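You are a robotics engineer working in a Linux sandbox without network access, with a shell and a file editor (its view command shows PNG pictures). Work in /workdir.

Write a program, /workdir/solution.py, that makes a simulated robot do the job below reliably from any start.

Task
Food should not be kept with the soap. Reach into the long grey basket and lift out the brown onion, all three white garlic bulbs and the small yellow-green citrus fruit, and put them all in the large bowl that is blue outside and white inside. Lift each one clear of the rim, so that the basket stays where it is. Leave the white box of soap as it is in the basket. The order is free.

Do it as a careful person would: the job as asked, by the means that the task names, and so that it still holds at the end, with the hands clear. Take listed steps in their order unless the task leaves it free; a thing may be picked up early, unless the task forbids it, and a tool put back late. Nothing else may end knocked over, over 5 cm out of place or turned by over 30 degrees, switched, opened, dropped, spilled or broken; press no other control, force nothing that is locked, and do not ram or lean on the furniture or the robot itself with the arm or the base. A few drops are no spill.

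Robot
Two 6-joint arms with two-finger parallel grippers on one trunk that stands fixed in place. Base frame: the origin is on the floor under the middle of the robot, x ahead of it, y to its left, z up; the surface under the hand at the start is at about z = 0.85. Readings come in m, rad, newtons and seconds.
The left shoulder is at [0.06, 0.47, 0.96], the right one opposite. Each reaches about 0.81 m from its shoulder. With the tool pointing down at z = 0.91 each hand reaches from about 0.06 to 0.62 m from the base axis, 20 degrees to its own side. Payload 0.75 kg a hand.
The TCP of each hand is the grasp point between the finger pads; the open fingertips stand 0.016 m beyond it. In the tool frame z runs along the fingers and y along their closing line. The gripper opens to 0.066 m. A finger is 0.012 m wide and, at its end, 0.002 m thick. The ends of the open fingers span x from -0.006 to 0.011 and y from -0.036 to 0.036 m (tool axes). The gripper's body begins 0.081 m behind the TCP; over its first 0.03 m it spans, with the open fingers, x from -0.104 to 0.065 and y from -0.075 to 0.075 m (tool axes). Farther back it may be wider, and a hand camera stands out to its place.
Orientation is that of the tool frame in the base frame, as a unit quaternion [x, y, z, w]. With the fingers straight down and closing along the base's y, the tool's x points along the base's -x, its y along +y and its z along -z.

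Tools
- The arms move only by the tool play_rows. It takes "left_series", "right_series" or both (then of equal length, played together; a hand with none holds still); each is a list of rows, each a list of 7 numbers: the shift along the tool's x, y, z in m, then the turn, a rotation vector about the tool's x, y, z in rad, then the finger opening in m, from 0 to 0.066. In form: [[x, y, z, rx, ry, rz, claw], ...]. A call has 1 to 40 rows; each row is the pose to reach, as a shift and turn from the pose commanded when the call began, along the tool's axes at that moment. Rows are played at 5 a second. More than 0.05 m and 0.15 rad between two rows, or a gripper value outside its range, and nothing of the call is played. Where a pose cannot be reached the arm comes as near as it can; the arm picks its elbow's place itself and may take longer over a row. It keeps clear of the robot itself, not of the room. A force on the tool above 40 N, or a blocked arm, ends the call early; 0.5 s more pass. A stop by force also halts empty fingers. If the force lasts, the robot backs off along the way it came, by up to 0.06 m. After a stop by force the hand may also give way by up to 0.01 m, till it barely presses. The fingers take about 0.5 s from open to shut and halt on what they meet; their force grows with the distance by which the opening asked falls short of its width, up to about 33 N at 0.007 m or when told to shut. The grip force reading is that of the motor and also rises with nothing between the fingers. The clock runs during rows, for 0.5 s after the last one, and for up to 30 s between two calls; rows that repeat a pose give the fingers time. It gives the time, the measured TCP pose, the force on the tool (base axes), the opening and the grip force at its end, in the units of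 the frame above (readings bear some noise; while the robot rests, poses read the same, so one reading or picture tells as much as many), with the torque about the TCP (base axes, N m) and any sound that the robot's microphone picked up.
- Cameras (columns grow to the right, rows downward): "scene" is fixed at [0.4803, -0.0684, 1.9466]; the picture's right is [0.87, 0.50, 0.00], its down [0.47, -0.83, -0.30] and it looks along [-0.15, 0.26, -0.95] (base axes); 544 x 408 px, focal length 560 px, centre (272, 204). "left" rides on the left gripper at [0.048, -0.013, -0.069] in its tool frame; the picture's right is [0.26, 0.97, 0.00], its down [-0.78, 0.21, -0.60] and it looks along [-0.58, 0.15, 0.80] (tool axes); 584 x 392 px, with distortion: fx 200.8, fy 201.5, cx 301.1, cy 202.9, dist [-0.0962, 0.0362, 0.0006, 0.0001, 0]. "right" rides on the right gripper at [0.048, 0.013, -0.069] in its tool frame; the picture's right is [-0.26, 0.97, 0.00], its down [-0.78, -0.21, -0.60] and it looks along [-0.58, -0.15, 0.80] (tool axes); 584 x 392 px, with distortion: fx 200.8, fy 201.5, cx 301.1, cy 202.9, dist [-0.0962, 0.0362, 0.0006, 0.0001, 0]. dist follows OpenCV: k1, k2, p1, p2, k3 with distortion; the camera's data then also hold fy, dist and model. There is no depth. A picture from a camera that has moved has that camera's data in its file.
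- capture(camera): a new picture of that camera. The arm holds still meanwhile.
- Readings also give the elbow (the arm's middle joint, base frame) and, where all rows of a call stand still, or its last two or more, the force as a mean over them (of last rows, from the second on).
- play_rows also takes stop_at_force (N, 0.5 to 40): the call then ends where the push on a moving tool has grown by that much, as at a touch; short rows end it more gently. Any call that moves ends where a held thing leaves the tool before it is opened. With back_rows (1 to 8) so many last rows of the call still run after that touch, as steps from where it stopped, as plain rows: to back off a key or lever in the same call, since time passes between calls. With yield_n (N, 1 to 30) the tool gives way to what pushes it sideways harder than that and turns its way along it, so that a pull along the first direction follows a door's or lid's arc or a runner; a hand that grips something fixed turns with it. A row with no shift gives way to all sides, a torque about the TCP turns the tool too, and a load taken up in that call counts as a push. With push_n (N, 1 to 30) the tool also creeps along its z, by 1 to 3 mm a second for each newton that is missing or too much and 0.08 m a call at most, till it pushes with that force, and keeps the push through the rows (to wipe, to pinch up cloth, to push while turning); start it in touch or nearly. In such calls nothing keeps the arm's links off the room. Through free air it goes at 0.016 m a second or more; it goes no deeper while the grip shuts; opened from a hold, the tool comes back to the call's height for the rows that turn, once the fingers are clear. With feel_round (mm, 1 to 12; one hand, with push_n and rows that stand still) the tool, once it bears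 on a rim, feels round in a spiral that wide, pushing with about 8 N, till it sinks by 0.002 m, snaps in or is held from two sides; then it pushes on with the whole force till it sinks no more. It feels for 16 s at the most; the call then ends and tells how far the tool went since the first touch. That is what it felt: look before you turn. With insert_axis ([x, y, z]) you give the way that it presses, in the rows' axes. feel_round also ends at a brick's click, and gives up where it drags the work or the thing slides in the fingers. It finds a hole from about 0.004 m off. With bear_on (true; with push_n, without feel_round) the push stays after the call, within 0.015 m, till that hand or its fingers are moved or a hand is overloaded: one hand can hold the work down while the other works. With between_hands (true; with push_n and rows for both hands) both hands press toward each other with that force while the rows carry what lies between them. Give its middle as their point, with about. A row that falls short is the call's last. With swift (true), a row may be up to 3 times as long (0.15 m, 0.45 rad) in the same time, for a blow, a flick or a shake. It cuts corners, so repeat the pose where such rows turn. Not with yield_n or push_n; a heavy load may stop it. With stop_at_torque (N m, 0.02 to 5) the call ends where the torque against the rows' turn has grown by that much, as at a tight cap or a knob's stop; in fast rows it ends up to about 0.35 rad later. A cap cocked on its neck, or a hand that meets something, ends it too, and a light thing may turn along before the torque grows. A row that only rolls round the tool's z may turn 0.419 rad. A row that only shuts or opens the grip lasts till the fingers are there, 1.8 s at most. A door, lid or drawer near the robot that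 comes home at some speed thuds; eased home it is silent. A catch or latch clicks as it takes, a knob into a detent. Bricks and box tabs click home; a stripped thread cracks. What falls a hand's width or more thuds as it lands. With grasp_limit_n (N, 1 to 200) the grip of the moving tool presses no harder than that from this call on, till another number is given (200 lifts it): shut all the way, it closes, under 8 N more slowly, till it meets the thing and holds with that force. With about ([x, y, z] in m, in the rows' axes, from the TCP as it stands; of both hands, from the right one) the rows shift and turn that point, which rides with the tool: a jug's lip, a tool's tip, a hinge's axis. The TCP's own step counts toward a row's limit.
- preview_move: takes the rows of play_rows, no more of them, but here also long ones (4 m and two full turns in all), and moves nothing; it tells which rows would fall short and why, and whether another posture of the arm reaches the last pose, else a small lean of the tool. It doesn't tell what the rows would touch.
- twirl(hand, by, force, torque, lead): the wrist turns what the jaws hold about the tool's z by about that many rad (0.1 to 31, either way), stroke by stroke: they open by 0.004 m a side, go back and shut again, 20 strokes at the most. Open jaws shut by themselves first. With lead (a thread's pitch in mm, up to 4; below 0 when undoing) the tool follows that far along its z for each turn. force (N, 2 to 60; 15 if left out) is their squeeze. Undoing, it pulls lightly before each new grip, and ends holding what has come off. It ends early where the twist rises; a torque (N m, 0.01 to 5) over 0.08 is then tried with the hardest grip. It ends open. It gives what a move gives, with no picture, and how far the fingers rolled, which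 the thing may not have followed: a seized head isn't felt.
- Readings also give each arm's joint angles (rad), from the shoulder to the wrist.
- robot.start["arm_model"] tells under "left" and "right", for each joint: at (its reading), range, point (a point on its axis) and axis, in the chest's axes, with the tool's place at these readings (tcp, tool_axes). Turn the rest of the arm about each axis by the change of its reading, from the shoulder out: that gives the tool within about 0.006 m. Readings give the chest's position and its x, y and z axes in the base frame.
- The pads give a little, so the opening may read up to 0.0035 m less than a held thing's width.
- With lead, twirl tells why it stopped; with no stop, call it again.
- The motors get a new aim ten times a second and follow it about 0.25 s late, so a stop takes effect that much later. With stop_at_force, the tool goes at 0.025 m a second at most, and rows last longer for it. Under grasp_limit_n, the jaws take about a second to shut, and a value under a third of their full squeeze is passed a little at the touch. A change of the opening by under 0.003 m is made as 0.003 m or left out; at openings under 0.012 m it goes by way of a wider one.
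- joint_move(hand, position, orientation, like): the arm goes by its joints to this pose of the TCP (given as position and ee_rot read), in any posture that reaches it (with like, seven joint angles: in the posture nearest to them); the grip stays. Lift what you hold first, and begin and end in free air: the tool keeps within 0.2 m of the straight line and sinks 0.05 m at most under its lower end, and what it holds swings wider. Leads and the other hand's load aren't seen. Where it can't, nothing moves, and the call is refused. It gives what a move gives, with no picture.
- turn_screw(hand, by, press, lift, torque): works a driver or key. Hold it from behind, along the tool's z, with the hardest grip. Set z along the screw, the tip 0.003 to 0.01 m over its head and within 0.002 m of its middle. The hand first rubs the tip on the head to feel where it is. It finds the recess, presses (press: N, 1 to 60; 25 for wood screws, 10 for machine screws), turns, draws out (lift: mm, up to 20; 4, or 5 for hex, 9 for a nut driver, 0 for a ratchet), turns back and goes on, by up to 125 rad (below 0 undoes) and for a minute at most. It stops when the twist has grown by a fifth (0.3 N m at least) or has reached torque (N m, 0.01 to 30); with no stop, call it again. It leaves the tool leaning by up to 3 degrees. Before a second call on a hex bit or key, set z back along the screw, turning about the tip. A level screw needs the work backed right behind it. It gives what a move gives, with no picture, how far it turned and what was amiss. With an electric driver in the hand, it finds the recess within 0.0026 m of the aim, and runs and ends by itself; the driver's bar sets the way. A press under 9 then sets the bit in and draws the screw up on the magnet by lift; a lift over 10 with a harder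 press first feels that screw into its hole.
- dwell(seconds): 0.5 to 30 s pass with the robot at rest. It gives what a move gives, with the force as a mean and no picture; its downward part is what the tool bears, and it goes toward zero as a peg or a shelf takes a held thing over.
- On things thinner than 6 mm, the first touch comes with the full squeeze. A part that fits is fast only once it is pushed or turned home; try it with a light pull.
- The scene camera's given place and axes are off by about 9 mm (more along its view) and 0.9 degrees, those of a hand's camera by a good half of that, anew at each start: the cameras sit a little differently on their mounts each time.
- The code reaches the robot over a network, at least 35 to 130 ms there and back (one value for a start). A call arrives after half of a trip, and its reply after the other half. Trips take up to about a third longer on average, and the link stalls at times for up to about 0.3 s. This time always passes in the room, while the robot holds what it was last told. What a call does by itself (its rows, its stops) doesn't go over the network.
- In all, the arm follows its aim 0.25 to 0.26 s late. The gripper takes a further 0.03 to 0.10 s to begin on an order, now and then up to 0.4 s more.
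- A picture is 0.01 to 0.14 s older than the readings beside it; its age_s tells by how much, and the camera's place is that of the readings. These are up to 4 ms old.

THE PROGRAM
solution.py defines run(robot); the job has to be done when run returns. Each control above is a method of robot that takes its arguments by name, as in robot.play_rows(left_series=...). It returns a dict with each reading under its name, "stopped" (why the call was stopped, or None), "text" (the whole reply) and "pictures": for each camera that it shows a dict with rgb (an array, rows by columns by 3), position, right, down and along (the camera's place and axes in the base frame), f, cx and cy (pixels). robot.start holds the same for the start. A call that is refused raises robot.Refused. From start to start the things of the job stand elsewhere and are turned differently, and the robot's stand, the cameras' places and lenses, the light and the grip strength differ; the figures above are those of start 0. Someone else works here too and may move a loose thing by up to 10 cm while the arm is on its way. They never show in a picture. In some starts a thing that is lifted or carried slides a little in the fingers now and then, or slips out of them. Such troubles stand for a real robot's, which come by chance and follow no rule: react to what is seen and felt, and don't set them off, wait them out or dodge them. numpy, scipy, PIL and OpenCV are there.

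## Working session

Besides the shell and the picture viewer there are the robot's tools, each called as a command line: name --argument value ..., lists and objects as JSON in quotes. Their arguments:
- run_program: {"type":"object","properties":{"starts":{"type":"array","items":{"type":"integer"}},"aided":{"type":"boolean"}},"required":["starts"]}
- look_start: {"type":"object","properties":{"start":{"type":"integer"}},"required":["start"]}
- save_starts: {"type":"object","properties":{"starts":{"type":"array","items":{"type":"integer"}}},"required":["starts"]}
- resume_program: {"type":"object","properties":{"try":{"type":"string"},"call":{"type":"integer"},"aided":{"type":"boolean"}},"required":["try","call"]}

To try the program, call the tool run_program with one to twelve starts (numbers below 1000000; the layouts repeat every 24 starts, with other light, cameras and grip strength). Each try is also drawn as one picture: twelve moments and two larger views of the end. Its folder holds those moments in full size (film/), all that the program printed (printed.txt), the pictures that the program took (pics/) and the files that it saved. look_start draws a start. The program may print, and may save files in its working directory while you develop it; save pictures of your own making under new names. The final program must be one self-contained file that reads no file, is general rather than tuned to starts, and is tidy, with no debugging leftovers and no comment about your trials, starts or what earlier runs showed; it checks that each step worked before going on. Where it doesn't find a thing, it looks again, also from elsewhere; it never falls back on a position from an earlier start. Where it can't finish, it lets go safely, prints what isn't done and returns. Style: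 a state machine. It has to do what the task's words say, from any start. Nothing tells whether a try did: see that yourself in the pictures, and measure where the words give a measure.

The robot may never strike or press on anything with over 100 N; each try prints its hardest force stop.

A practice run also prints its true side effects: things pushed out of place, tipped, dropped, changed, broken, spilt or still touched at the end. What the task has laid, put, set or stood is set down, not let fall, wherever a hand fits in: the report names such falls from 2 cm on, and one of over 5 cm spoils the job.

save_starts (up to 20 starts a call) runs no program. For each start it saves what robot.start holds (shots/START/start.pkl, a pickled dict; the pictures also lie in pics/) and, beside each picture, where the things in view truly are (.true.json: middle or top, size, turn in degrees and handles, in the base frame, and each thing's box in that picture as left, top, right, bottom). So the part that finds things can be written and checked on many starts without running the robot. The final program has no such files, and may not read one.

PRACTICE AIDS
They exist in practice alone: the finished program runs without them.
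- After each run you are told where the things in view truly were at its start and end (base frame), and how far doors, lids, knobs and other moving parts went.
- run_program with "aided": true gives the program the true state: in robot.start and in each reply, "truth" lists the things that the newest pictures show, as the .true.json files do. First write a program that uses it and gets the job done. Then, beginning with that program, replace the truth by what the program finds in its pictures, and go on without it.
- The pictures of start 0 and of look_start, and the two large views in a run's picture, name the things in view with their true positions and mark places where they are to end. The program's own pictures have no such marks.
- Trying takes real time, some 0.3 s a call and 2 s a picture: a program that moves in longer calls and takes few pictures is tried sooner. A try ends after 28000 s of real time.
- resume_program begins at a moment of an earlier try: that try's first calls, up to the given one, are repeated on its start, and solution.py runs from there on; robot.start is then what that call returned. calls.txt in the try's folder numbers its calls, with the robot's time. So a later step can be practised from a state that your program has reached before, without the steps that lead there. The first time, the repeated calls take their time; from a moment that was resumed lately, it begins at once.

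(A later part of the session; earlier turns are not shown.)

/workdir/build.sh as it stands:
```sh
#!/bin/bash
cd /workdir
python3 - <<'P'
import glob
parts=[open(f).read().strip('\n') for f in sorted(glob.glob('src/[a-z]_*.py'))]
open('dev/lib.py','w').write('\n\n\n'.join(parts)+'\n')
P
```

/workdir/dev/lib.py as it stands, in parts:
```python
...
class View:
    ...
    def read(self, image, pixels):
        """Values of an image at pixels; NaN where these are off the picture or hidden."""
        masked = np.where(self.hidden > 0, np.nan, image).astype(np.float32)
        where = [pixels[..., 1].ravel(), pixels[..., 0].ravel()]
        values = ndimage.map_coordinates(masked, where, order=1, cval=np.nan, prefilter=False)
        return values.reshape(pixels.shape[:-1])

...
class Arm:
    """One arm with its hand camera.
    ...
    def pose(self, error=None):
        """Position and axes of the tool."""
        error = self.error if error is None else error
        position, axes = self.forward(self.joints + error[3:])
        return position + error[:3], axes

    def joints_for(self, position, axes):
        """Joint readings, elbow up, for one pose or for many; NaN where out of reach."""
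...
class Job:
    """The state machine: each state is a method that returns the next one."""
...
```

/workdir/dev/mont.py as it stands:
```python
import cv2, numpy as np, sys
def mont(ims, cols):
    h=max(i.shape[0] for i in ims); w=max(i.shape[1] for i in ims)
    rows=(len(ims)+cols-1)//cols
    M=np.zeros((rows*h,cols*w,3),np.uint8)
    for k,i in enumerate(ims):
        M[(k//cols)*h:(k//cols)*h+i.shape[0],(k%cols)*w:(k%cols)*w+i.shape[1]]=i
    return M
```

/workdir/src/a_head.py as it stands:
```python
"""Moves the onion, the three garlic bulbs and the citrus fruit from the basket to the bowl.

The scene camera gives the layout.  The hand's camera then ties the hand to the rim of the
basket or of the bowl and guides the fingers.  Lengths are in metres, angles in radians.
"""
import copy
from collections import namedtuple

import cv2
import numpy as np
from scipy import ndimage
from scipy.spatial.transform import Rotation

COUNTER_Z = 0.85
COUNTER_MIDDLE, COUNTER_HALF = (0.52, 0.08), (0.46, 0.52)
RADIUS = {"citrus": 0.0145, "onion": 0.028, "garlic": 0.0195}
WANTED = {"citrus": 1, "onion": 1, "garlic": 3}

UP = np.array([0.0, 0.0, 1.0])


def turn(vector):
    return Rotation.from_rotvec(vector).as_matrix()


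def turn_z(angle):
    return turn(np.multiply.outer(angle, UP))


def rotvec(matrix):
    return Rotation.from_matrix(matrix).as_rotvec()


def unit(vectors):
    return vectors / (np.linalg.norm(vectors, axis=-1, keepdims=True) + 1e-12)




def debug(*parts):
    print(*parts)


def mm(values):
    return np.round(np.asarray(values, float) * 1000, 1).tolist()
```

```bash
cd /workdir; head -62 runs/008_start1/printed.txt; ls runs/008_start1/pics | grep png | tr '\n' ' '
cat > dev/show.py <<'E'
import sys,glob,cv2,numpy as np; sys.path.insert(0,'dev')
from mont import mont
d=sys.argv[1]; fs=[f for n in sys.argv[3:] for f in sorted(glob.glob(f'runs/{d}/pics/{n}*.png'))]
ims=[cv2.imread(f) for f in fs]
for f,i in zip(fs,ims): cv2.putText(i,f.split('/')[-1][:-4],(4,16),0,.55,(0,255,255),1)
cv2.imwrite('view/a.png',mont(ims,int(sys.argv[2])))
E
```

```text
-- begin
-- survey
  citrus [347.8, 148.0, 867.0] 0.98
  onion [334.7, 79.2, 879.2] 0.90
  garlic [296.8, 237.0, 871.5] 1.00
  garlic [302.4, 305.8, 871.5] 1.00
  garlic [354.0, 265.3, 871.5] 0.99
-- choose
left citrus clear 8.1
-- calibrate
calibrate [0.8, 0.2, -2.3, 1.2, -0.3, -1.9] 0.84
anchor Bowl 1.00 0.54 [-5.3, 15.8, -10.4] [ 3.   0.6 -0.7]
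-- hover
anchor Basket 1.00 0.27 [1.5, 4.2, 4.5] [-0.1 -0.3  0.1]
  found [-3.0, 3.0, 0.0] 1.00
  ball moved [2.6, -1.1, -0.1] r 14.4 0.94 1.00 in tool [1.8, 0.6, 112.9]
  soap [-0.7, 3.5, -16.9] 1.00 0.82
  clear 7.9 short 7.0 turn [ 1.  0. -0.]
-- descend
  ball moved [-0.1, 1.1, -0.3] r 14.3 0.96 1.00 in tool [0.8, 1.0, 43.2]
  ball moved [1.3, 1.0, -0.3] r 14.4 0.91 0.90 in tool [-1.3, 1.4, 7.7]
-- close
  width 27.6
-- lift
  width 27.6
-- carry
  in hand [-1.2, 0.0, 6.5] [-2.7, 2.0, 9.9] 14.5 1.00 0.58
anchor Bowl 0.98 0.41 [-2.0, -6.0, -2.4] [ 0.2  0.2 -0.3]
-- set_down
  release [32.0, -16.0, -74.5] clear 8.4 fall 2.0 tilt 30
  at [-0.1, 0.1, -0.3] 27.6
-- withdraw
-- survey
  onion [334.7, 79.2, 879.2] 0.89
  garlic [296.9, 237.1, 871.5] 1.00
  garlic [302.7, 305.8, 871.5] 1.00
  garlic [354.1, 265.4, 871.5] 0.99
-- choose
left onion clear 8.7
-- hover
anchor Basket 0.98 0.35 [0.8, 4.8, 1.4] [-0.1 -0.1  0.3]
  found [-3.0, -3.0, 0.0] 1.00
  ball moved [-3.3, 5.9, -0.1] r 27.9 0.95 0.83 in tool [6.2, -2.8, 101.4]
  soap [-2.1, 2.4, -11.0] 1.00 1.00
  clear 7.2 short 0.0 turn [ 4.  3. -1.]
-- descend
  ball moved [0.5, -0.4, -0.2] r 27.7 1.00 0.79 in tool [0.2, -0.7, 51.5]
  ball moved [-1.8, 0.5, -2.1] r 26.4 0.97 0.62 in tool [1.2, -0.1, 0.5]
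-- close
  width 54.9
-- lift
  width 54.9
-- carry
  in hand [2.3, -0.0, 0.5] [-1.0, -0.1, 4.2] 27.9 0.97 0.71
anchor Bowl 0.98 0.34 [-2.5, -4.5, -1.5] [ 0.1  0.2 -0.2]
-- set_down
  release [-16.0, -24.0, -61.0] clear 12.5 fall 2.0 tilt 25
  at [2.6, -0.1, 1.6] 54.9
-- withdraw
-- survey
  garlic [296.8, 237.0, 871.5] 1.00
  garlic [302.6, 305.7, 871.6] 1.00
000_left.png 000_right.png 000_scene.png 006_scene.png 010_left.png 011_left.png 016_left.png 018_left.png 021_left.png 027_left.png 032_left.png 038_scene.png 042_left.png 044_left.png 047_left.png 053_left.png 058_left.png 064_scene.png 068_left.png 070_left.png 072_left.png 080_left.png 085_left.png 090_scene.png 094_left.png 096_left.png 098_left.png 100_left.png 102_left.png 105_left.png 111_left.png 115_left.png 120_scene.png 123_left.png 126_left.png 128_left.png 134_left.png 138_left.png 143_scene.png 
```

View /workdir/runs/008_start1/film.png

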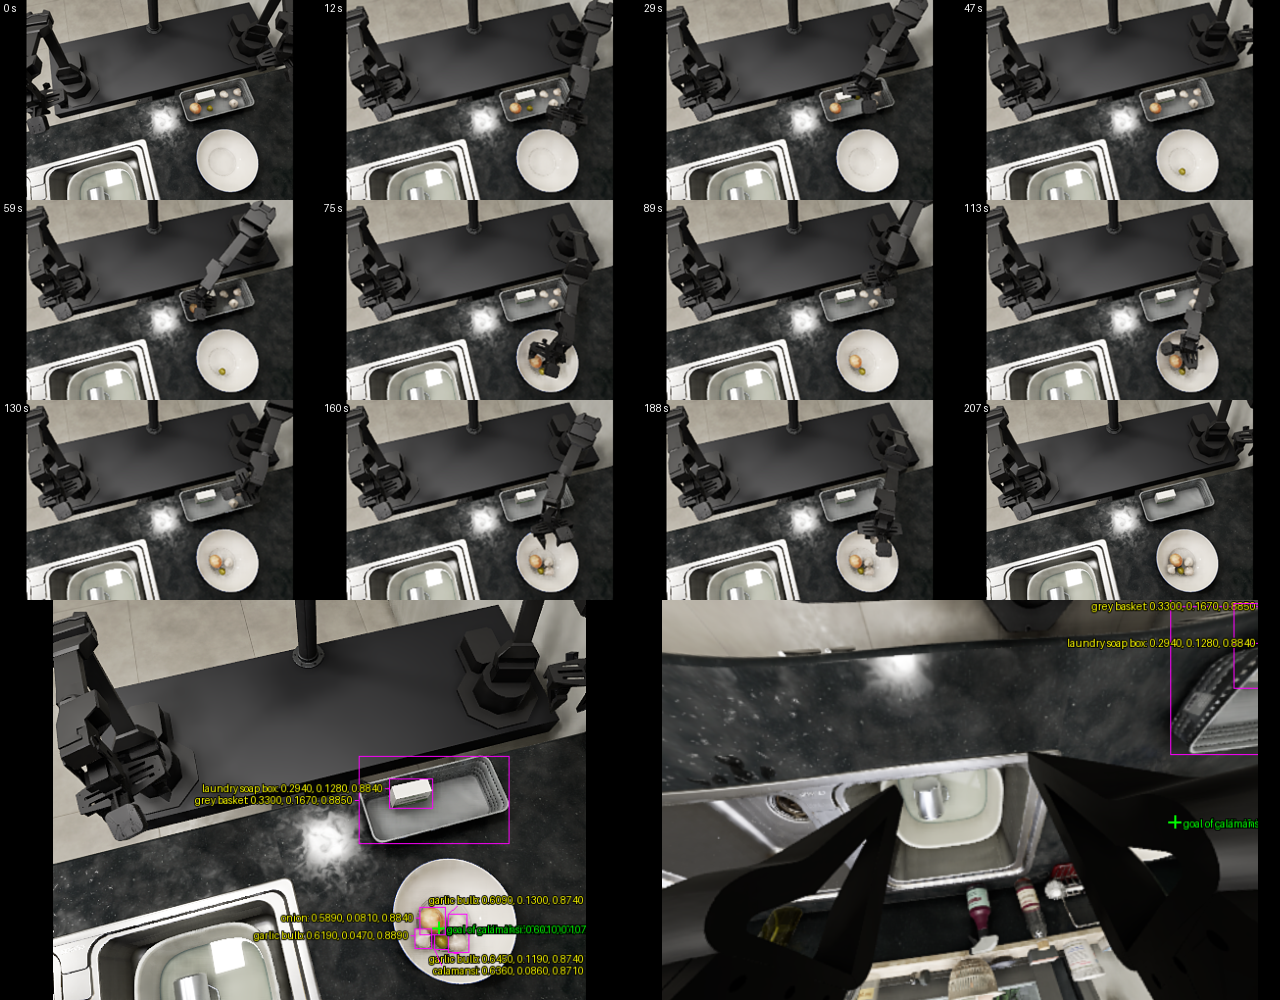

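```bash
cd /workdir; python3 dev/show.py 008_start1 3 094 098 100 102 105 111 128 134 138 080 085 143
```

```text
(no output)
```

View /workdir/view/a.png

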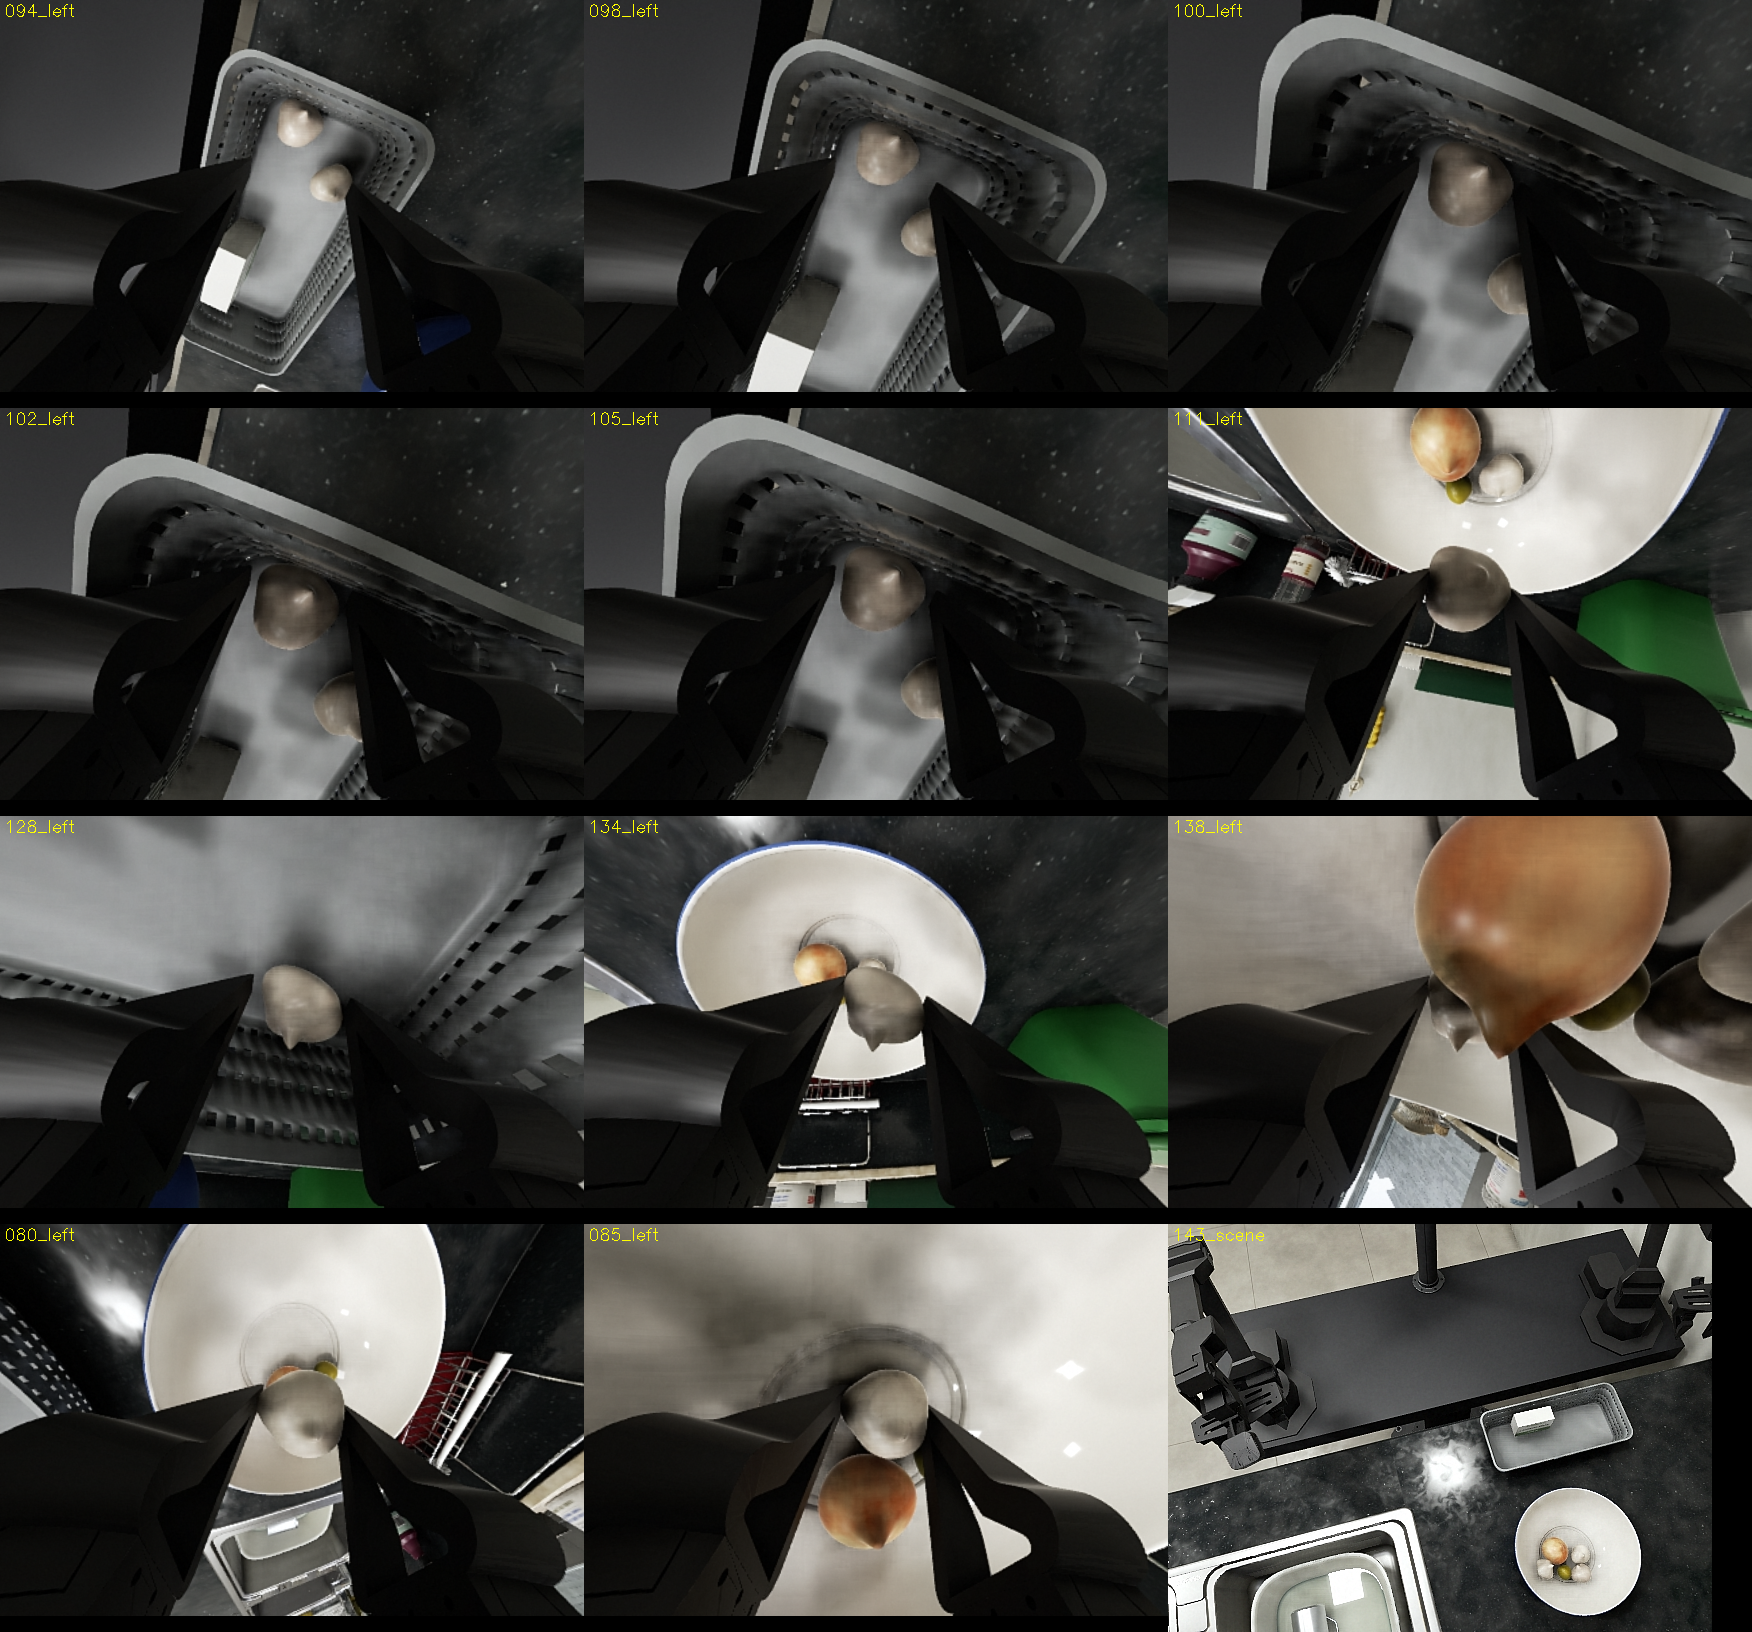

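```bash
cd /workdir; python3 - <<'E'
p='/workdir/src/a_head.py'; s=open(p).read()
s=s[:s.index('\n\ndef debug')]
open(p,'w').write(s)
E
cat > dev/hooks.py <<'E'


# ---- development hooks
import pickle
LOG, MOVES, LOOKS = [], [], []


def debug(*parts):
    LOG.append(' '.join(str(p) for p in parts))


def mm(values):
    return np.round(np.asarray(values, float) * 1000, 1).tolist()


def plain(thing):
    if thing is None: return None
    if isinstance(thing, Food): return (thing.kind, thing.centre.copy())
    return thing.pose.copy()


def run(robot):
    job = Job(robot)
    move, picture = Arm.move, Arm.picture

    def logged_move(self, position, axes, *a, **k):
        start, lag = self.joints.copy(), self.lag.copy()
        goal = self.joints_for(position, axes)
        move(self, position, axes, *a, **k)
        MOVES.append(dict(side=self.side, start=start, goal=goal, end=self.joints.copy(), lead=self.lead.copy(), lag=lag, miss=self.pose()[0] - position, state=state(), width=self.width))

    def state():
        return [l for l in LOG if l.startswith('--')][-1][3:]

    capture = robot.capture

    class Spy:
        def __getattr__(self, name): return getattr(robot, name)

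        def capture(self, camera):
            reply = capture(camera=camera); L = job.layout
            arm = next((a for a in job.arms if a.side == camera), None)
            LOOKS.append(dict(camera=camera, pic=reply['pictures'][camera], state=state(), truth=reply.get('truth'),
                              arm=arm and dict(joints=arm.joints.copy(), width=arm.width, error=arm.error.copy(), mount=arm.mount),
                              target=plain(job.target), layout=L and (plain(L.basket), plain(L.bowl), plain(L.soap), [plain(f) for f in L.food])))
            debug('  [look %d]' % (len(LOOKS) - 1))
            return reply
    job.robot = Spy()
    for a in job.arms: a.robot = job.robot
    Arm.move = logged_move
    try:
        job.run()
    finally:
        Arm.move = move
        open('debug.txt', 'w').write('\n'.join(LOG) + '\n')
        pickle.dump(dict(start=robot.start, moves=MOVES, looks=LOOKS), open('log.pkl', 'wb'))
E
cat >> build.sh <<'E'
cat dev/hooks.py >> dev/lib.py
cp dev/lib.py solution.py
E
./build.sh
```

```text
(no output)
```

run_program --starts '[2,4,6,7,9,12,20,22]' --aided true

```text
start 2: the program ran to its end; ended at 286 s after 171 calls; force stops 0; side effects: none; picture: runs/009_start2/film.png
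truly, at the start (base frame, m): onion middle [0.39, 0.053, 0.88], turned -93.0 degrees; serving bowl top [0.618, 0.086, 0.858], turned -12.0 degrees; garlic bulb middle [0.363, 0.28, 0.869], turned 1.0 degrees; garlic bulb middle [0.355, 0.209, 0.87], turned -92.0 degrees; garlic bulb middle [0.414, 0.238, 0.871], turned -40.0 degrees; calamansi middle [0.406, 0.12, 0.867], turned -90.0 degrees; grey basket middle [0.384, 0.15, 0.885], turned -90.0 degrees; laundry soap box middle [0.349, 0.11, 0.884], turned -90.0 degrees
truly, at the end (base frame, m): onion middle [0.589, 0.082, 0.884], turned -97.0 degrees; serving bowl top [0.612, 0.088, 0.858], turned -12.0 degrees; garlic bulb middle [0.62, 0.044, 0.873], turned -3.0 degrees; garlic bulb middle [0.659, 0.094, 0.876], turned -69.0 degrees; garlic bulb middle [0.636, 0.123, 0.875], turned -115.0 degrees; calamansi middle [0.647, 0.063, 0.871], turned -111.0 degrees; grey basket middle [0.381, 0.154, 0.885], turned -91.0 degrees; laundry soap box middle [0.344, 0.116, 0.884], turned -92.0 degrees

start 4: the program ran to its end; ended at 162 s after 80 calls; force stops 2, the hardest at 40 N; side effects: onion is still touched; picture: runs/009_start4/film.png
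truly, at the start (base frame, m): onion middle [0.336, -0.098, 0.88], turned -93.0 degrees; serving bowl top [0.635, 0.062, 0.858], turned -142.0 degrees; garlic bulb middle [0.309, 0.129, 0.869], turned 1.0 degrees; garlic bulb middle [0.301, 0.058, 0.87], turned -92.0 degrees; garlic bulb middle [0.36, 0.087, 0.871], turned -40.0 degrees; calamansi middle [0.352, -0.031, 0.867], turned -90.0 degrees; grey basket middle [0.33, -0.001, 0.885], turned -90.0 degrees; laundry soap box middle [0.295, -0.041, 0.884], turned -90.0 degrees; serving bowl middle [0.635, 0.062, 0.9], turned -142.0 degrees
truly, at the end (base frame, m): onion middle [0.281, 0.415, 1.137], turned 101.0 degrees; serving bowl top [0.607, 0.08, 0.858], turned -141.0 degrees; garlic bulb middle [0.309, 0.129, 0.869], turned 1.0 degrees; garlic bulb middle [0.301, 0.058, 0.87], turned -92.0 degrees; garlic bulb middle [0.359, 0.087, 0.871], turned -40.0 degrees; calamansi middle [0.649, 0.068, 0.871], turned -115.0 degrees; grey basket middle [0.33, -0.001, 0.885], turned -90.0 degrees
truly, parts that move: right pan cupboard door turns from 0 (shut) to 90 (open) degrees: 0 at the start, 0 to 0 on the way, 0 at the end
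hover: out of reach
withdraw: stopped in row 3 (left hand): the force on the tool passed its limit at 40 N (the readings are from after the stop); the commanded pose is now the measured one
lift: stopped in row 3 (left hand): the force on the tool passed its limit at 40 N (the readings are from after the stop); the commanded pose is now the measured one

start 6: the program ran to its end; ended at 47 s after 35 calls; force stops 0; side effects: serving bowl was pushed out of place; calamansi is still touched; serving bowl is still touched; picture: runs/009_start6/film.png
truly, at the start (base frame, m): onion middle [0.4, 0.053, 0.88], turned -93.0 degrees; serving bowl top [0.655, 0.036, 0.858], turned -117.0 degrees; garlic bulb middle [0.373, 0.28, 0.869], turned 1.0 degrees; garlic bulb middle [0.365, 0.209, 0.87], turned -92.0 degrees; garlic bulb middle [0.424, 0.238, 0.871], turned -40.0 degrees; calamansi middle [0.416, 0.12, 0.867], turned -90.0 degrees; grey basket middle [0.394, 0.15, 0.885], turned -90.0 degrees; laundry soap box middle [0.359, 0.11, 0.884], turned -90.0 degrees
truly, at the end (base frame, m): onion middle [0.4, 0.053, 0.88], turned -93.0 degrees; serving bowl top [0.723, -0.013, 0.888], turned -115.0 degrees; garlic bulb middle [0.373, 0.28, 0.869], turned 1.0 degrees; garlic bulb middle [0.365, 0.209, 0.87], turned -92.0 degrees; garlic bulb middle [0.424, 0.238, 0.871], turned -40.0 degrees; calamansi middle [0.683, 0.017, 0.874], turned -99.0 degrees; grey basket middle [0.394, 0.15, 0.885], turned -90.0 degrees; serving bowl middle [0.709, 0.005, 0.923], turned -115.0 degrees; drip tray middle [0.89, 0.045, 0.855], turned -90.0 degrees; dish brush middle [0.888, 0.03, 0.917], turned -90.0 degrees; wire caddy middle [0.891, 0.049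, 0.941], turned -90.0 degrees; barley tea bottle middle [0.913, -0.167, 0.959], turned -90.0 degrees; laundry soap box middle [0.359, 0.11, 0.884], turned -90.0 degrees; cap middle [0.913, -0.167, 1.062], turned -90.0 degrees; kitchen soap box middle [1.02, 0.1, 1.067], turned 0.0 degrees; scouring paste tub middle [1.02, -0.03, 1.096], turned -90.0 degrees
withdraw: row 1 steps farther than a row can; nothing moved
withdraw: row 1 steps farther than a row can; nothing moved
withdraw: row 1 steps farther than a row can; nothing moved
withdraw: row 1 steps farther than a row can; nothing moved
withdraw: row 1 steps farther than a row can; nothing moved
withdraw: row 1 steps farther than a row can; nothing moved
withdraw: row 1 steps farther than a row can; nothing moved
withdraw: row 1 steps farther than a row can; nothing moved

start 7: the program ran to its end; ended at 104 s after 61 calls; force stops 0; side effects: serving bowl was pushed out of place; serving bowl is still touched; onion was let fall 3 cm into its place; picture: runs/009_start7/film.png
truly, at the start (base frame, m): onion middle [0.386, -0.083, 0.88], turned -93.0 degrees; serving bowl top [0.682, 0.095, 0.858], turned 78.0 degrees; garlic bulb middle [0.359, 0.144, 0.869], turned 1.0 degrees; garlic bulb middle [0.351, 0.073, 0.87], turned -92.0 degrees; garlic bulb middle [0.41, 0.102, 0.871], turned -40.0 degrees; calamansi middle [0.402, -0.016, 0.867], turned -90.0 degrees; grey basket middle [0.38, 0.014, 0.885], turned -90.0 degrees; laundry soap box middle [0.345, -0.026, 0.884], turned -90.0 degrees
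truly, at the end (base frame, m): onion middle [0.786, 0.094, 0.889], turned -92.0 degrees; serving bowl top [0.766, 0.092, 0.862], turned 94.0 degrees; garlic bulb middle [0.357, 0.146, 0.869], turned 0.0 degrees; garlic bulb middle [0.348, 0.076, 0.87], turned -93.0 degrees; garlic bulb middle [0.407, 0.104, 0.871], turned -40.0 degrees; calamansi middle [0.718, 0.107, 0.873], turned -89.0 degrees; grey basket middle [0.377, 0.016, 0.885], turned -90.0 degrees; serving bowl middle [0.764, 0.094, 0.903], turned 94.0 degrees; wire caddy middle [0.941, -0.001, 0.941], turned -90.0 degrees; drip tray middle [0.94, -0.005, 0.855], turned -90.0 degrees; dish brush middle [0.938, -0.021, 0.917], turned -90.0 degrees; kitchen soap box middle [1.07, 0.05, 1.067], turned 0.0 degrees; barley tea bottle middle [0.963, -0.218, 0.959], turned -90.0 degrees; green tray middle [1.075, 0.23, 1.088], turned -90.0 degrees; food waste caddy middle [0.84, 0.49, 0.944], turned -90.0 degrees; laundry soap box middle [0.339, -0.019, 0.884], turned -91.0 degrees
truly, parts that move: food waste caddy lid turns from 0 (shut) to 108 (open) degrees: -0 at the start, -0 to -0 on the way, -0 at the end; right pan cupboard door turns from 0 (shut) to 90 (open) degrees: 0 at the start, 0 to 0 on the way, 0 at the end
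withdraw: out of reach
withdraw: out of reach
withdraw: out of reach
withdraw: out of reach
withdraw: out of reach
withdraw: out of reach
withdraw: out of reach

start 9: the program ran to its end; ended at 45 s after 36 calls; force stops 1, the hardest at 40 N; side effects: serving bowl was pushed out of place; calamansi is still touched; serving bowl is still touched; picture: runs/009_start9/film.png
truly, at the start (base frame, m): onion middle [0.336, -0.016, 0.88], turned -93.0 degrees; serving bowl top [0.618, 0.011, 0.858], turned 15.0 degrees; garlic bulb middle [0.309, 0.211, 0.869], turned 1.0 degrees; garlic bulb middle [0.301, 0.14, 0.87], turned -92.0 degrees; garlic bulb middle [0.36, 0.169, 0.871], turned -40.0 degrees; calamansi middle [0.352, 0.051, 0.867], turned -90.0 degrees; grey basket middle [0.33, 0.081, 0.885], turned -90.0 degrees; laundry soap box middle [0.295, 0.041, 0.884], turned -90.0 degrees
truly, at the end (base frame, m): onion middle [0.34, -0.017, 0.88], turned -92.0 degrees; serving bowl top [0.66, -0.022, 0.858], turned 15.0 degrees; garlic bulb middle [0.31, 0.21, 0.869], turned 2.0 degrees; garlic bulb middle [0.303, 0.139, 0.87], turned -92.0 degrees; garlic bulb middle [0.362, 0.168, 0.871], turned -39.0 degrees; calamansi middle [0.634, -0.001, 0.923], turned -88.0 degrees; grey basket middle [0.333, 0.08, 0.885], turned -89.0 degrees; serving bowl middle [0.66, -0.022, 0.9], turned 15.0 degrees; dish brush middle [0.888, 0.03, 0.917], turned -90.0 degrees; wire caddy middle [0.891, 0.049, 0.941], turned -90.0 degrees; drip tray middle [0.89, 0.045, 0.855], turned -90.0 degrees; barley tea bottle middle [0.913, -0.167, 0.959], turned -90.0 degrees; laundry soap box middle [0.299, 0.039, 0.884], turned -89.0 degrees; cap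 middle [0.913, -0.167, 1.062], turned -90.0 degrees; scouring paste tub middle [1.02, -0.03, 1.096], turned -90.0 degrees; hand soap box middle [1.02, -0.15, 1.067], turned -90.0 degrees
set_down: stopped in row 5 (left hand): the force on the tool passed its limit at 40 N (the readings are from after the stop); the commanded pose is now the measured one
withdraw: row 1 steps farther than a row can; nothing moved
withdraw: row 1 steps farther than a row can; nothing moved
withdraw: row 1 steps farther than a row can; nothing moved
withdraw: row 1 steps farther than a row can; nothing moved
withdraw: row 1 steps farther than a row can; nothing moved
withdraw: row 1 steps farther than a row can; nothing moved
withdraw: row 1 steps farther than a row can; nothing moved

start 12: the program ran to its end; ended at 45 s after 25 calls; force stops 1, the hardest at 40 N; side effects: serving bowl was pushed out of place; calamansi is still touched; serving bowl is still touched; picture: runs/009_start12/film.png
truly, at the start (base frame, m): onion middle [0.407, 0.053, 0.88], turned -93.0 degrees; serving bowl top [0.665, 0.038, 0.858], turned -101.0 degrees; garlic bulb middle [0.38, 0.28, 0.869], turned 1.0 degrees; garlic bulb middle [0.372, 0.209, 0.87], turned -92.0 degrees; garlic bulb middle [0.431, 0.238, 0.871], turned -40.0 degrees; calamansi middle [0.423, 0.12, 0.867], turned -90.0 degrees; grey basket middle [0.401, 0.15, 0.885], turned -90.0 degrees; laundry soap box middle [0.366, 0.11, 0.884], turned -90.0 degrees
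truly, at the end (base frame, m): onion middle [0.407, 0.053, 0.88], turned -93.0 degrees; serving bowl top [0.736, -0.005, 0.878], turned -100.0 degrees; garlic bulb middle [0.38, 0.28, 0.869], turned 1.0 degrees; garlic bulb middle [0.372, 0.209, 0.87], turned -92.0 degrees; garlic bulb middle [0.431, 0.238, 0.871], turned -40.0 degrees; calamansi middle [0.681, 0.025, 0.892], turned -75.0 degrees; grey basket middle [0.401, 0.15, 0.885], turned -90.0 degrees; serving bowl middle [0.726, 0.006, 0.917], turned -100.0 degrees; drip tray middle [0.89, 0.045, 0.855], turned -90.0 degrees; dish brush middle [0.888, 0.03, 0.917], turned -90.0 degrees; wire caddy middle [0.891, 0.049, 0.941], turned -90.0 degrees; barley tea bottle middle [0.913, -0.167, 0.959], turned -90.0 degrees; laundry soap box middle [0.366, 0.11, 0.884], turned -90.0 degrees; cap middle [0.913, -0.167, 1.062], turned -90.0 degrees; kitchen soap box middle [1.02, 0.1, 1.067], turned 0.0 degrees; scouring paste tub middle [1.02, -0.03, 1.096], turned -90.0 degrees
set_down: stopped in row 7 (left hand): the force on the tool passed its limit at 40 N (the readings are from after the stop); the commanded pose is now the measured one
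withdraw: out of reach
withdraw: out of reach
withdraw: out of reach
withdraw: out of reach
withdraw: out of reach
withdraw: out of reach
withdraw: out of reach

start 20: the program ran to its end; ended at 185 s after 108 calls; force stops 2, the hardest at 40 N; side effects: garlic is still touched; serving bowl is still touched; picture: runs/009_start20/film.png
truly, at the start (base frame, m): onion middle [0.336, -0.088, 0.88], turned -93.0 degrees; serving bowl top [0.583, 0.008, 0.858], turned -104.0 degrees; garlic bulb middle [0.309, 0.139, 0.869], turned 1.0 degrees; garlic bulb middle [0.301, 0.068, 0.87], turned -92.0 degrees; garlic bulb middle [0.36, 0.097, 0.871], turned -40.0 degrees; calamansi middle [0.352, -0.021, 0.867], turned -90.0 degrees; grey basket middle [0.33, 0.009, 0.885], turned -90.0 degrees; laundry soap box middle [0.295, -0.031, 0.884], turned -90.0 degrees; serving bowl middle [0.583, 0.008, 0.9], turned -104.0 degrees
truly, at the end (base frame, m): onion middle [0.597, 0.022, 0.887], turned -15.0 degrees; serving bowl top [0.588, 0.014, 0.858], turned -70.0 degrees; garlic bulb middle [0.562, -0.067, 0.949], turned 7.0 degrees; garlic bulb middle [0.353, 0.102, 0.871], turned -38.0 degrees; calamansi middle [0.592, 0.06, 0.871], turned -12.0 degrees; grey basket middle [0.327, 0.013, 0.885], turned -88.0 degrees; serving bowl middle [0.588, 0.014, 0.9], turned -70.0 degrees; laundry soap box middle [0.293, -0.028, 0.884], turned -88.0 degrees; dish brush middle [0.888, 0.03, 0.917], turned -90.0 degrees; wire caddy middle [0.891, 0.049, 0.941], turned -90.0 degrees; drip tray middle [0.89, 0.045, 0.855], turned -90.0 degrees; barley tea bottle middle [0.913, -0.167, 0.959], turned -90.0 degrees; cap middle [0.913, -0.167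, 1.062], turned -90.0 degrees; washing-up bowl middle [0.616, -0.4, 0.711], turned -90.0 degrees; spray bottle middle [0.915, -0.339, 0.951], turned -68.0 degrees
truly, parts that move: right pan cupboard door turns from 0 (shut) to 90 (open) degrees: 0 at the start, 0 to 0 on the way, 0 at the end
set_down: stopped in row 13 (left hand): the force on the tool passed its limit at 40 N (the readings are from after the stop); the commanded pose is now the measured one
set_down: stopped in row 6 (left hand): the force on the tool passed its limit at 40 N (the readings are from after the stop); the commanded pose is now the measured one
withdraw: row 1 steps farther than a row can; nothing moved
withdraw: row 1 steps farther than a row can; nothing moved
withdraw: row 1 steps farther than a row can; nothing moved

start 22: the program ran to its end; ended at 48 s after 25 calls; force stops 1, the hardest at 40 N; side effects: serving bowl was pushed out of place; calamansi is still touched; serving bowl is still touched; picture: runs/009_start22/film.png
truly, at the start (base frame, m): onion middle [0.336, -0.158, 0.88], turned -93.0 degrees; serving bowl top [0.623, 0.005, 0.858], turned 15.0 degrees; garlic bulb middle [0.309, 0.069, 0.869], turned 1.0 degrees; garlic bulb middle [0.301, -0.002, 0.87], turned -92.0 degrees; garlic bulb middle [0.36, 0.027, 0.871], turned -40.0 degrees; calamansi middle [0.352, -0.092, 0.867], turned -90.0 degrees; grey basket middle [0.33, -0.061, 0.885], turned -90.0 degrees; laundry soap box middle [0.295, -0.101, 0.884], turned -90.0 degrees; serving bowl middle [0.623, 0.005, 0.9], turned 15.0 degrees
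truly, at the end (base frame, m): onion middle [0.336, -0.158, 0.88], turned -93.0 degrees; serving bowl top [0.664, 0.04, 0.858], turned 16.0 degrees; garlic bulb middle [0.309, 0.069, 0.869], turned 1.0 degrees; garlic bulb middle [0.301, -0.002, 0.87], turned -92.0 degrees; garlic bulb middle [0.36, 0.027, 0.871], turned -40.0 degrees; calamansi middle [0.637, 0.018, 0.924], turned -26.0 degrees; grey basket middle [0.33, -0.061, 0.885], turned -90.0 degrees; serving bowl middle [0.664, 0.039, 0.9], turned 16.0 degrees; wire caddy middle [0.891, -0.001, 0.941], turned -90.0 degrees; drip tray middle [0.89, -0.005, 0.855], turned -90.0 degrees; dish brush middle [0.888, -0.021, 0.917], turned -90.0 degrees; barley tea bottle middle [0.913, -0.218, 0.959], turned -90.0 degrees; laundry soap box middle [0.295, -0.101, 0.884], turned -90.0 degrees; cap middle [0.913, -0.218, 1.062], turned -90.0 degrees; kitchen soap box middle [1.02, 0.05, 1.067], turned 0.0 degrees; scouring paste tub middle [1.02, -0.08, 1.096], turned -90.0 degrees
set_down: stopped in row 7 (right hand): the force on the tool passed its limit at 40 N (the readings are from after the stop); the commanded pose is now the measured one
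withdraw: out of reach
withdraw: out of reach
withdraw: out of reach
withdraw: out of reach
withdraw: out of reach
withdraw: out of reach
withdraw: out of reach
```

```bash
cd /workdir; for s in 6 12 22; do echo == $s; sed -n '/-- lift/,$p' runs/009_start$s/debug.txt | head -12; done; python3 - <<'E'
import pickle,numpy as np
np.set_printoptions(precision=3,suppress=True,linewidth=200)
for s in(6,7,12):
    D=pickle.load(open(f'/workdir/runs/009_start{s}/log.pkl','rb'))
    for m in D['moves']:
        if m['state'] in('carry','set_down'): print(s,m['state'],m['start'],m['goal'],m['end']-m['goal'],m['lead'],m['miss'])
E
```

```text
== 6
-- lift
  width 27.3
-- carry
  [look 6]
  in hand [0.8, -0.0, 6.7] [-1.9, 3.4, 11.5] 14.5 0.82 0.69
anchor Bowl 0.90 0.63 [0.3, 7.3, -1.2] [0.  0.3 0.3]
-- set_down
  release [16.0, -16.0, -64.5] clear 3.3 fall 12.0 tilt 52
  at [-0.8, 0.8, -7.5] 27.1
  [look 7]
-- withdraw
-- recover
== 12
-- lift
  width 27.9
-- carry
  [look 6]
  in hand [0.3, 0.0, 5.8] [-4.5, 4.4, 16.7] 14.4 0.67 0.75
anchor Bowl 0.87 0.81 [2.6, -4.7, -6.8] [-0.1  1.   0.3]
-- set_down
  release [16.0, -16.0, -64.5] clear 3.3 fall 12.0 tilt 52
-- recover
-- withdraw
-- recover
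-- withdraw
== 22
-- lift
  width 27.0
-- carry
  [look 6]
  in hand [0.7, 0.0, 5.5] [0.2, 0.5, 11.7] 14.5 1.00 0.58
anchor Bowl 1.00 0.67 [-10.6, 2.5, -4.8] [-0.4  0.6  0.3]
-- set_down
  release [16.0, 16.0, -64.5] clear 3.5 fall 12.0 tilt 52
-- recover
-- withdraw
-- recover
-- withdraw
6 carry [-0.784  0.536  0.935  0.038  1.672 -0.668] [-0.614  0.282  1.59  -0.085  0.359 -0.185] [ 0.001 -0.004 -0.002 -0.009  0.006  0.005] [ 0.002 -0.045  0.002  0.009 -0.013 -0.009] [-0.001  0.     0.002]
6 set_down [-0.613  0.278  1.588 -0.094  0.365 -0.18 ] [-0.627  0.292  1.573 -0.063  0.359 -0.208] [ 0.     0.001 -0.006 -0.    -0.005  0.004] [-0.003 -0.004 -0.013  0.004 -0.008 -0.004] [ 0.002 -0.001  0.003]
6 set_down [-0.627  0.293  1.567 -0.063  0.354 -0.204] [-0.638  0.981  0.756 -0.021  0.486 -0.256] [ 0.001 -0.037  0.003  0.007 -0.006  0.02 ] [-0.005  0.033 -0.016 -0.004  0.014 -0.025] [0.003 0.    0.027]
6 set_down [-0.637  0.944  0.759 -0.014  0.48  -0.236] [-0.639  1.152  0.47  -0.01   0.601 -0.269] [ 0.     0.012 -0.007 -0.002  0.01  -0.012] [-0.005  0.021 -0.009 -0.002  0.004 -0.013] [-0.001  0.001 -0.008]
7 carry [-0.976  0.724  0.597  0.052  1.545 -0.578] [-0.501  0.354  1.412 -0.163  0.574 -0.238] [-0.005 -0.007  0.     0.002 -0.002 -0.001] [ 0.003 -0.042 -0.004 -0.004 -0.005  0.002] [-0.002 -0.002  0.004]
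7 set_down [-0.506  0.347  1.412 -0.161  0.572 -0.239] [-0.496  0.347  1.42  -0.169  0.569 -0.232] [ 0.002  0.    -0.006  0.     0.002  0.002] [ 0.001 -0.042  0.002 -0.004 -0.007 -0.   ] [0.001 0.001 0.002]
7 set_down [-0.494  0.347  1.414 -0.169  0.571 -0.23 ] [-0.515  0.964  0.732 -0.134  0.637 -0.278] [-0.002 -0.032  0.006  0.005 -0.01   0.016] [-0.     0.026 -0.018 -0.003  0.009 -0.017] [ 0.001 -0.001  0.022]
7 set_down [-0.517  0.932  0.738 -0.129  0.627 -0.262] [-0.517  1.125  0.473 -0.122  0.735 -0.294] [ 0.004 -0.008  0.026  0.003 -0.019 -0.006] [-0.005  0.034 -0.044 -0.007  0.027 -0.011] [ 0.001  0.004 -0.003]
7 carry [-0.974  0.805  0.536 -0.215  1.407 -0.333] [-0.564  0.26   1.652  0.46   0.302 -0.746] [ 0.     0.028 -0.006 -0.02   0.021  0.015] [ 0.002 -0.047 -0.     0.016 -0.007 -0.018] [ 0.001  0.001 -0.017]
7 set_down [-0.564  0.288  1.646  0.44   0.323 -0.731] [-0.557  0.246  1.667  0.456  0.295 -0.743] [-0.003 -0.002  0.     0.026  0.003 -0.027] [ 0.004 -0.045 -0.001 -0.01  -0.01   0.009] [-0.     0.     0.001]
7 set_down [-0.56   0.244  1.667  0.482  0.298 -0.77 ] [-0.51   0.937  0.839  0.211  0.405 -0.468] [-0.007 -0.026  0.007 -0.003 -0.005 -0.007] [ 0.009  0.015 -0.014 -0.002 -0.002  0.007] [-0.002 -0.005  0.017]
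7 set_down [-0.517  0.911  0.846  0.208  0.4   -0.475] [-0.505  1.085  0.596  0.156  0.496 -0.407] [-0.005 -0.027 -0.015 -0.001 -0.007  0.028] [ 0.013  0.042  0.001 -0.     0.006 -0.021] [ 0.002 -0.005  0.029]
12 carry [-0.78   0.532  0.93  -0.     1.632 -0.546] [-0.674  0.324  1.528  0.282  0.335 -0.233] [ 0.006  0.002 -0.011 -0.001  0.011  0.001] [ 0.003 -0.047  0.003  0.001 -0.01   0.001] [0.003 0.003 0.002]
12 set_down [-0.668  0.326  1.517  0.281  0.346 -0.232] [-0.625  0.281  1.567 -0.049  0.327 -0.273] [-0.003  0.    -0.     0.025 -0.004 -0.017] [ 0.006 -0.047  0.003 -0.025 -0.006  0.016] [ 0.    -0.     0.001]
12 set_down [-0.628  0.281  1.567 -0.024  0.323 -0.29 ] [-0.631  0.972  0.75  -0.025  0.453 -0.301] [-0.003 -0.031 -0.003  0.006  0.006  0.034] [-0.     0.032 -0.017 -0.004  0.005 -0.018] [ 0.    -0.002  0.023]
```

View /workdir/runs/009_start12/film.png

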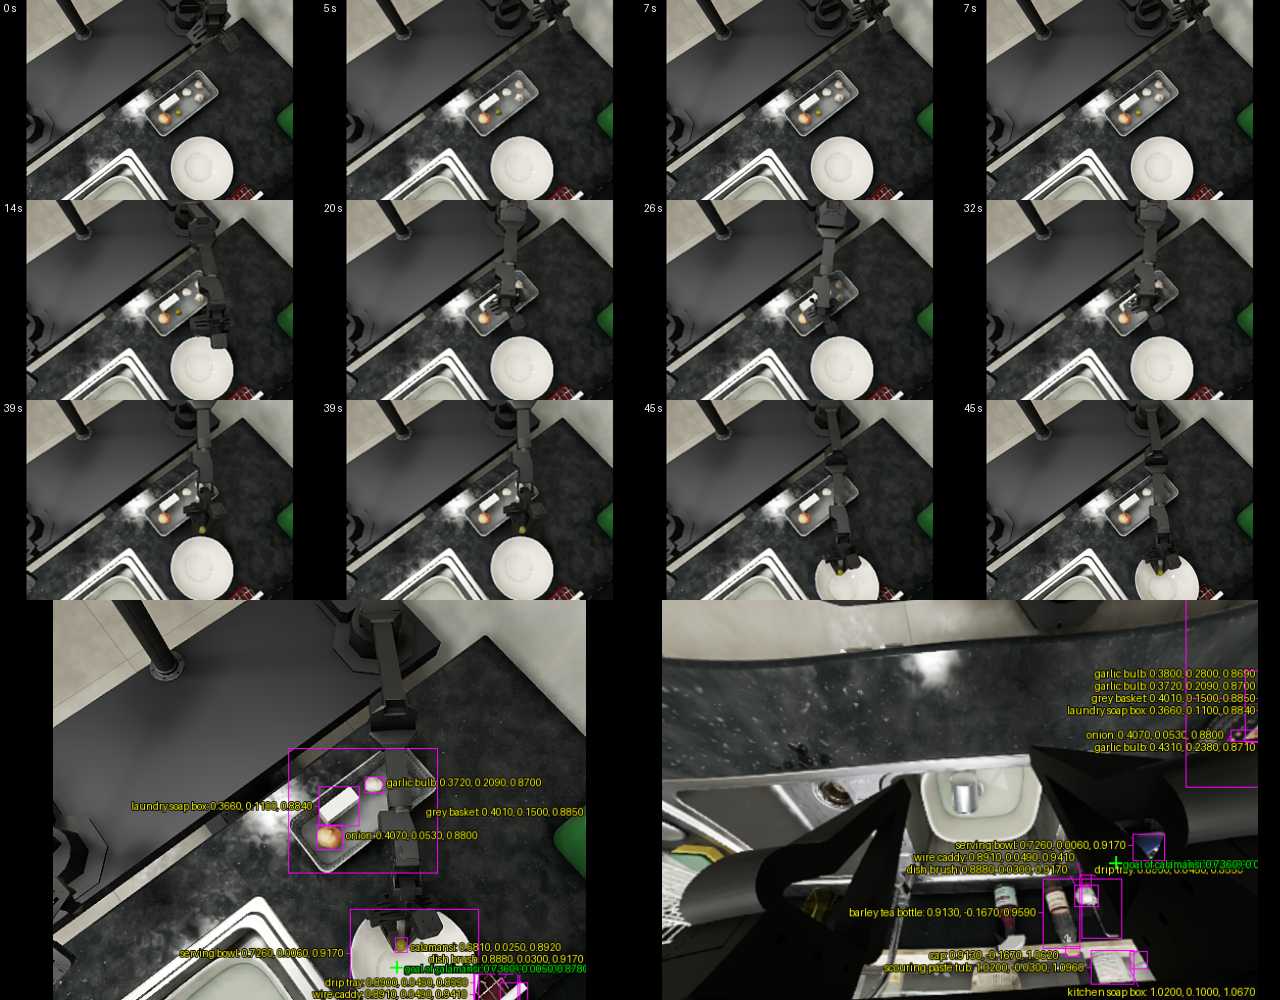

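```bash
cd /workdir; grep -v look runs/009_start4/debug.txt | sed -n '/-- set_down/,$p' | cut -c1-150 | head -64; python3 - <<'E'
import pickle,numpy as np,glob
np.set_printoptions(precision=3,suppress=True,linewidth=200)
for s in(2,4,7,20,22):
    D=pickle.load(open(f'/workdir/runs/009_start{s}/log.pkl','rb'))
    M=[m for m in D['moves'] if m['state'] in('begin','calibrate','hover','carry','descend') and m['side']=='left']
    if len(M)<5: continue
    out=[]
    for j in range(6):
        for sg in(-1,1):
            v=[m['lead'][j]*1e3 for m in M if sg*(m['end'][j]-m['start'][j])>.02]
            out.append('%.0f..%.0f..%.0f'%tuple(np.percentile(v,[5,50,95])) if v else '-')
    print(s,' | '.join(a+' / '+b for a,b in zip(out[::2],out[1::2])))
E
```

```text
-- set_down
  release [32.0, -16.0, -74.5] clear 9.9 fall 2.0 tilt 48
  at [-0.1, -1.0, -1.4] 27.6
-- withdraw
-- recover
-- withdraw
-- survey
  onion [320.7, -104.4, 879.2] 0.94
  garlic [284.5, 52.2, 871.6] 1.00
  garlic [291.7, 122.3, 871.5] 0.91
  garlic [343.2, 82.0, 871.5] 0.82
-- choose
left onion clear 10.2
-- hover
anchor Basket 0.85 0.47 [6.0, -1.4, 4.9] [-0.5 -0.2  0.5]
  found [-1.0, -5.0, 0.0] 1.00
  ball moved [0.6, 7.0, -0.1] r 27.8 0.98 1.00 in tool [-10.1, 1.5, 105.2]
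  soap [0.3, 1.3, -6.8] 1.00 0.79
  clear 11.5 short 1.1 turn [ 6.  3. -1.]
-- descend
  ball moved [0.3, -0.3, -0.5] r 27.3 0.98 1.00 in tool [1.6, 1.9, 52.4]
  ball moved [-0.4, -0.6, -0.5] r 27.3 0.98 1.00 in tool [-0.3, 0.4, 50.9]
  ball moved [1.6, 0.3, -2.0] r 26.4 0.98 0.85 in tool [-0.8, -1.7, 2.1]
-- close
  width 54.4
-- lift
-- recover
-- withdraw
-- survey
  garlic [284.5, 52.2, 871.6] 1.00
  garlic [291.8, 122.4, 871.5] 0.92
  garlic [343.2, 82.0, 871.5] 0.82
-- choose
left garlic clear 8.9
-- hover
anchor Basket 0.97 0.43 [-6.2, -2.5, -1.3] [ 0.1  0.2 -0.2]
-- withdraw
-- survey
  garlic [284.5, 52.1, 871.6] 1.00
  garlic [291.6, 122.5, 871.5] 0.92
  garlic [343.2, 82.1, 871.5] 0.82
-- choose
left garlic clear 8.8
-- hover
anchor Basket 0.81 0.42 [-0.4, 0.5, 0.2] [-0. -0.  0.]
  found [-5.0, -1.0, 0.0] 0.66
  ball moved [5.0, -0.4, 0.0] r 19.5 0.62 1.00 in tool [3.6, 4.3, 109.0]
  soap [-0.3, -0.5, 12.6] 1.00 1.00
  clear 7.6 short 4.7 turn [1. 1. 3.]
-- descend
  ball moved [0.4, 3.9, 0.0] r 19.5 0.33 1.00 in tool [-0.3, 5.0, 44.6]
-- withdraw
-- survey
2 -4..-4..-2 / 2..3..6 | -48..-43..-26 / -7..-3..0 | -20..-16..-13 / -5..3..8 | -5..-5..-5 / 2..6..8 | -13..-6..0 / -1..5..9 | -7..-5..2 / 0..6..7
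4 -12..-5..-2 / -1..1..2 | -40..-31..-21 / -61..-11..3 | -57..-32..-4 / -15..2..10 | -3..-0..9 / 3..7..9 | -14..-5..28 / -2..7..39 | -23..-19..-3 / -12..-0..5
7 -5..-4..-2 / 2..3..6 | -50..-34..-19 / -12..-9..-3 | -22..-9..0 / -15..1..10 | -8..-4..0 / 6..11..15 | -13..-8..3 / -1..4..9 | -17..-7..-1 / 2..6..9
20 -7..-3..-0 / -3..4..5 | -46..-42..-18 / -7..-5..21 | -45..-27..-9 / -23..-3..6 | -22..-11..-1 / -14..-14..-14 | -12..-4..9 / 0..8..15 | -1..-1..0 / 0..3..9
```

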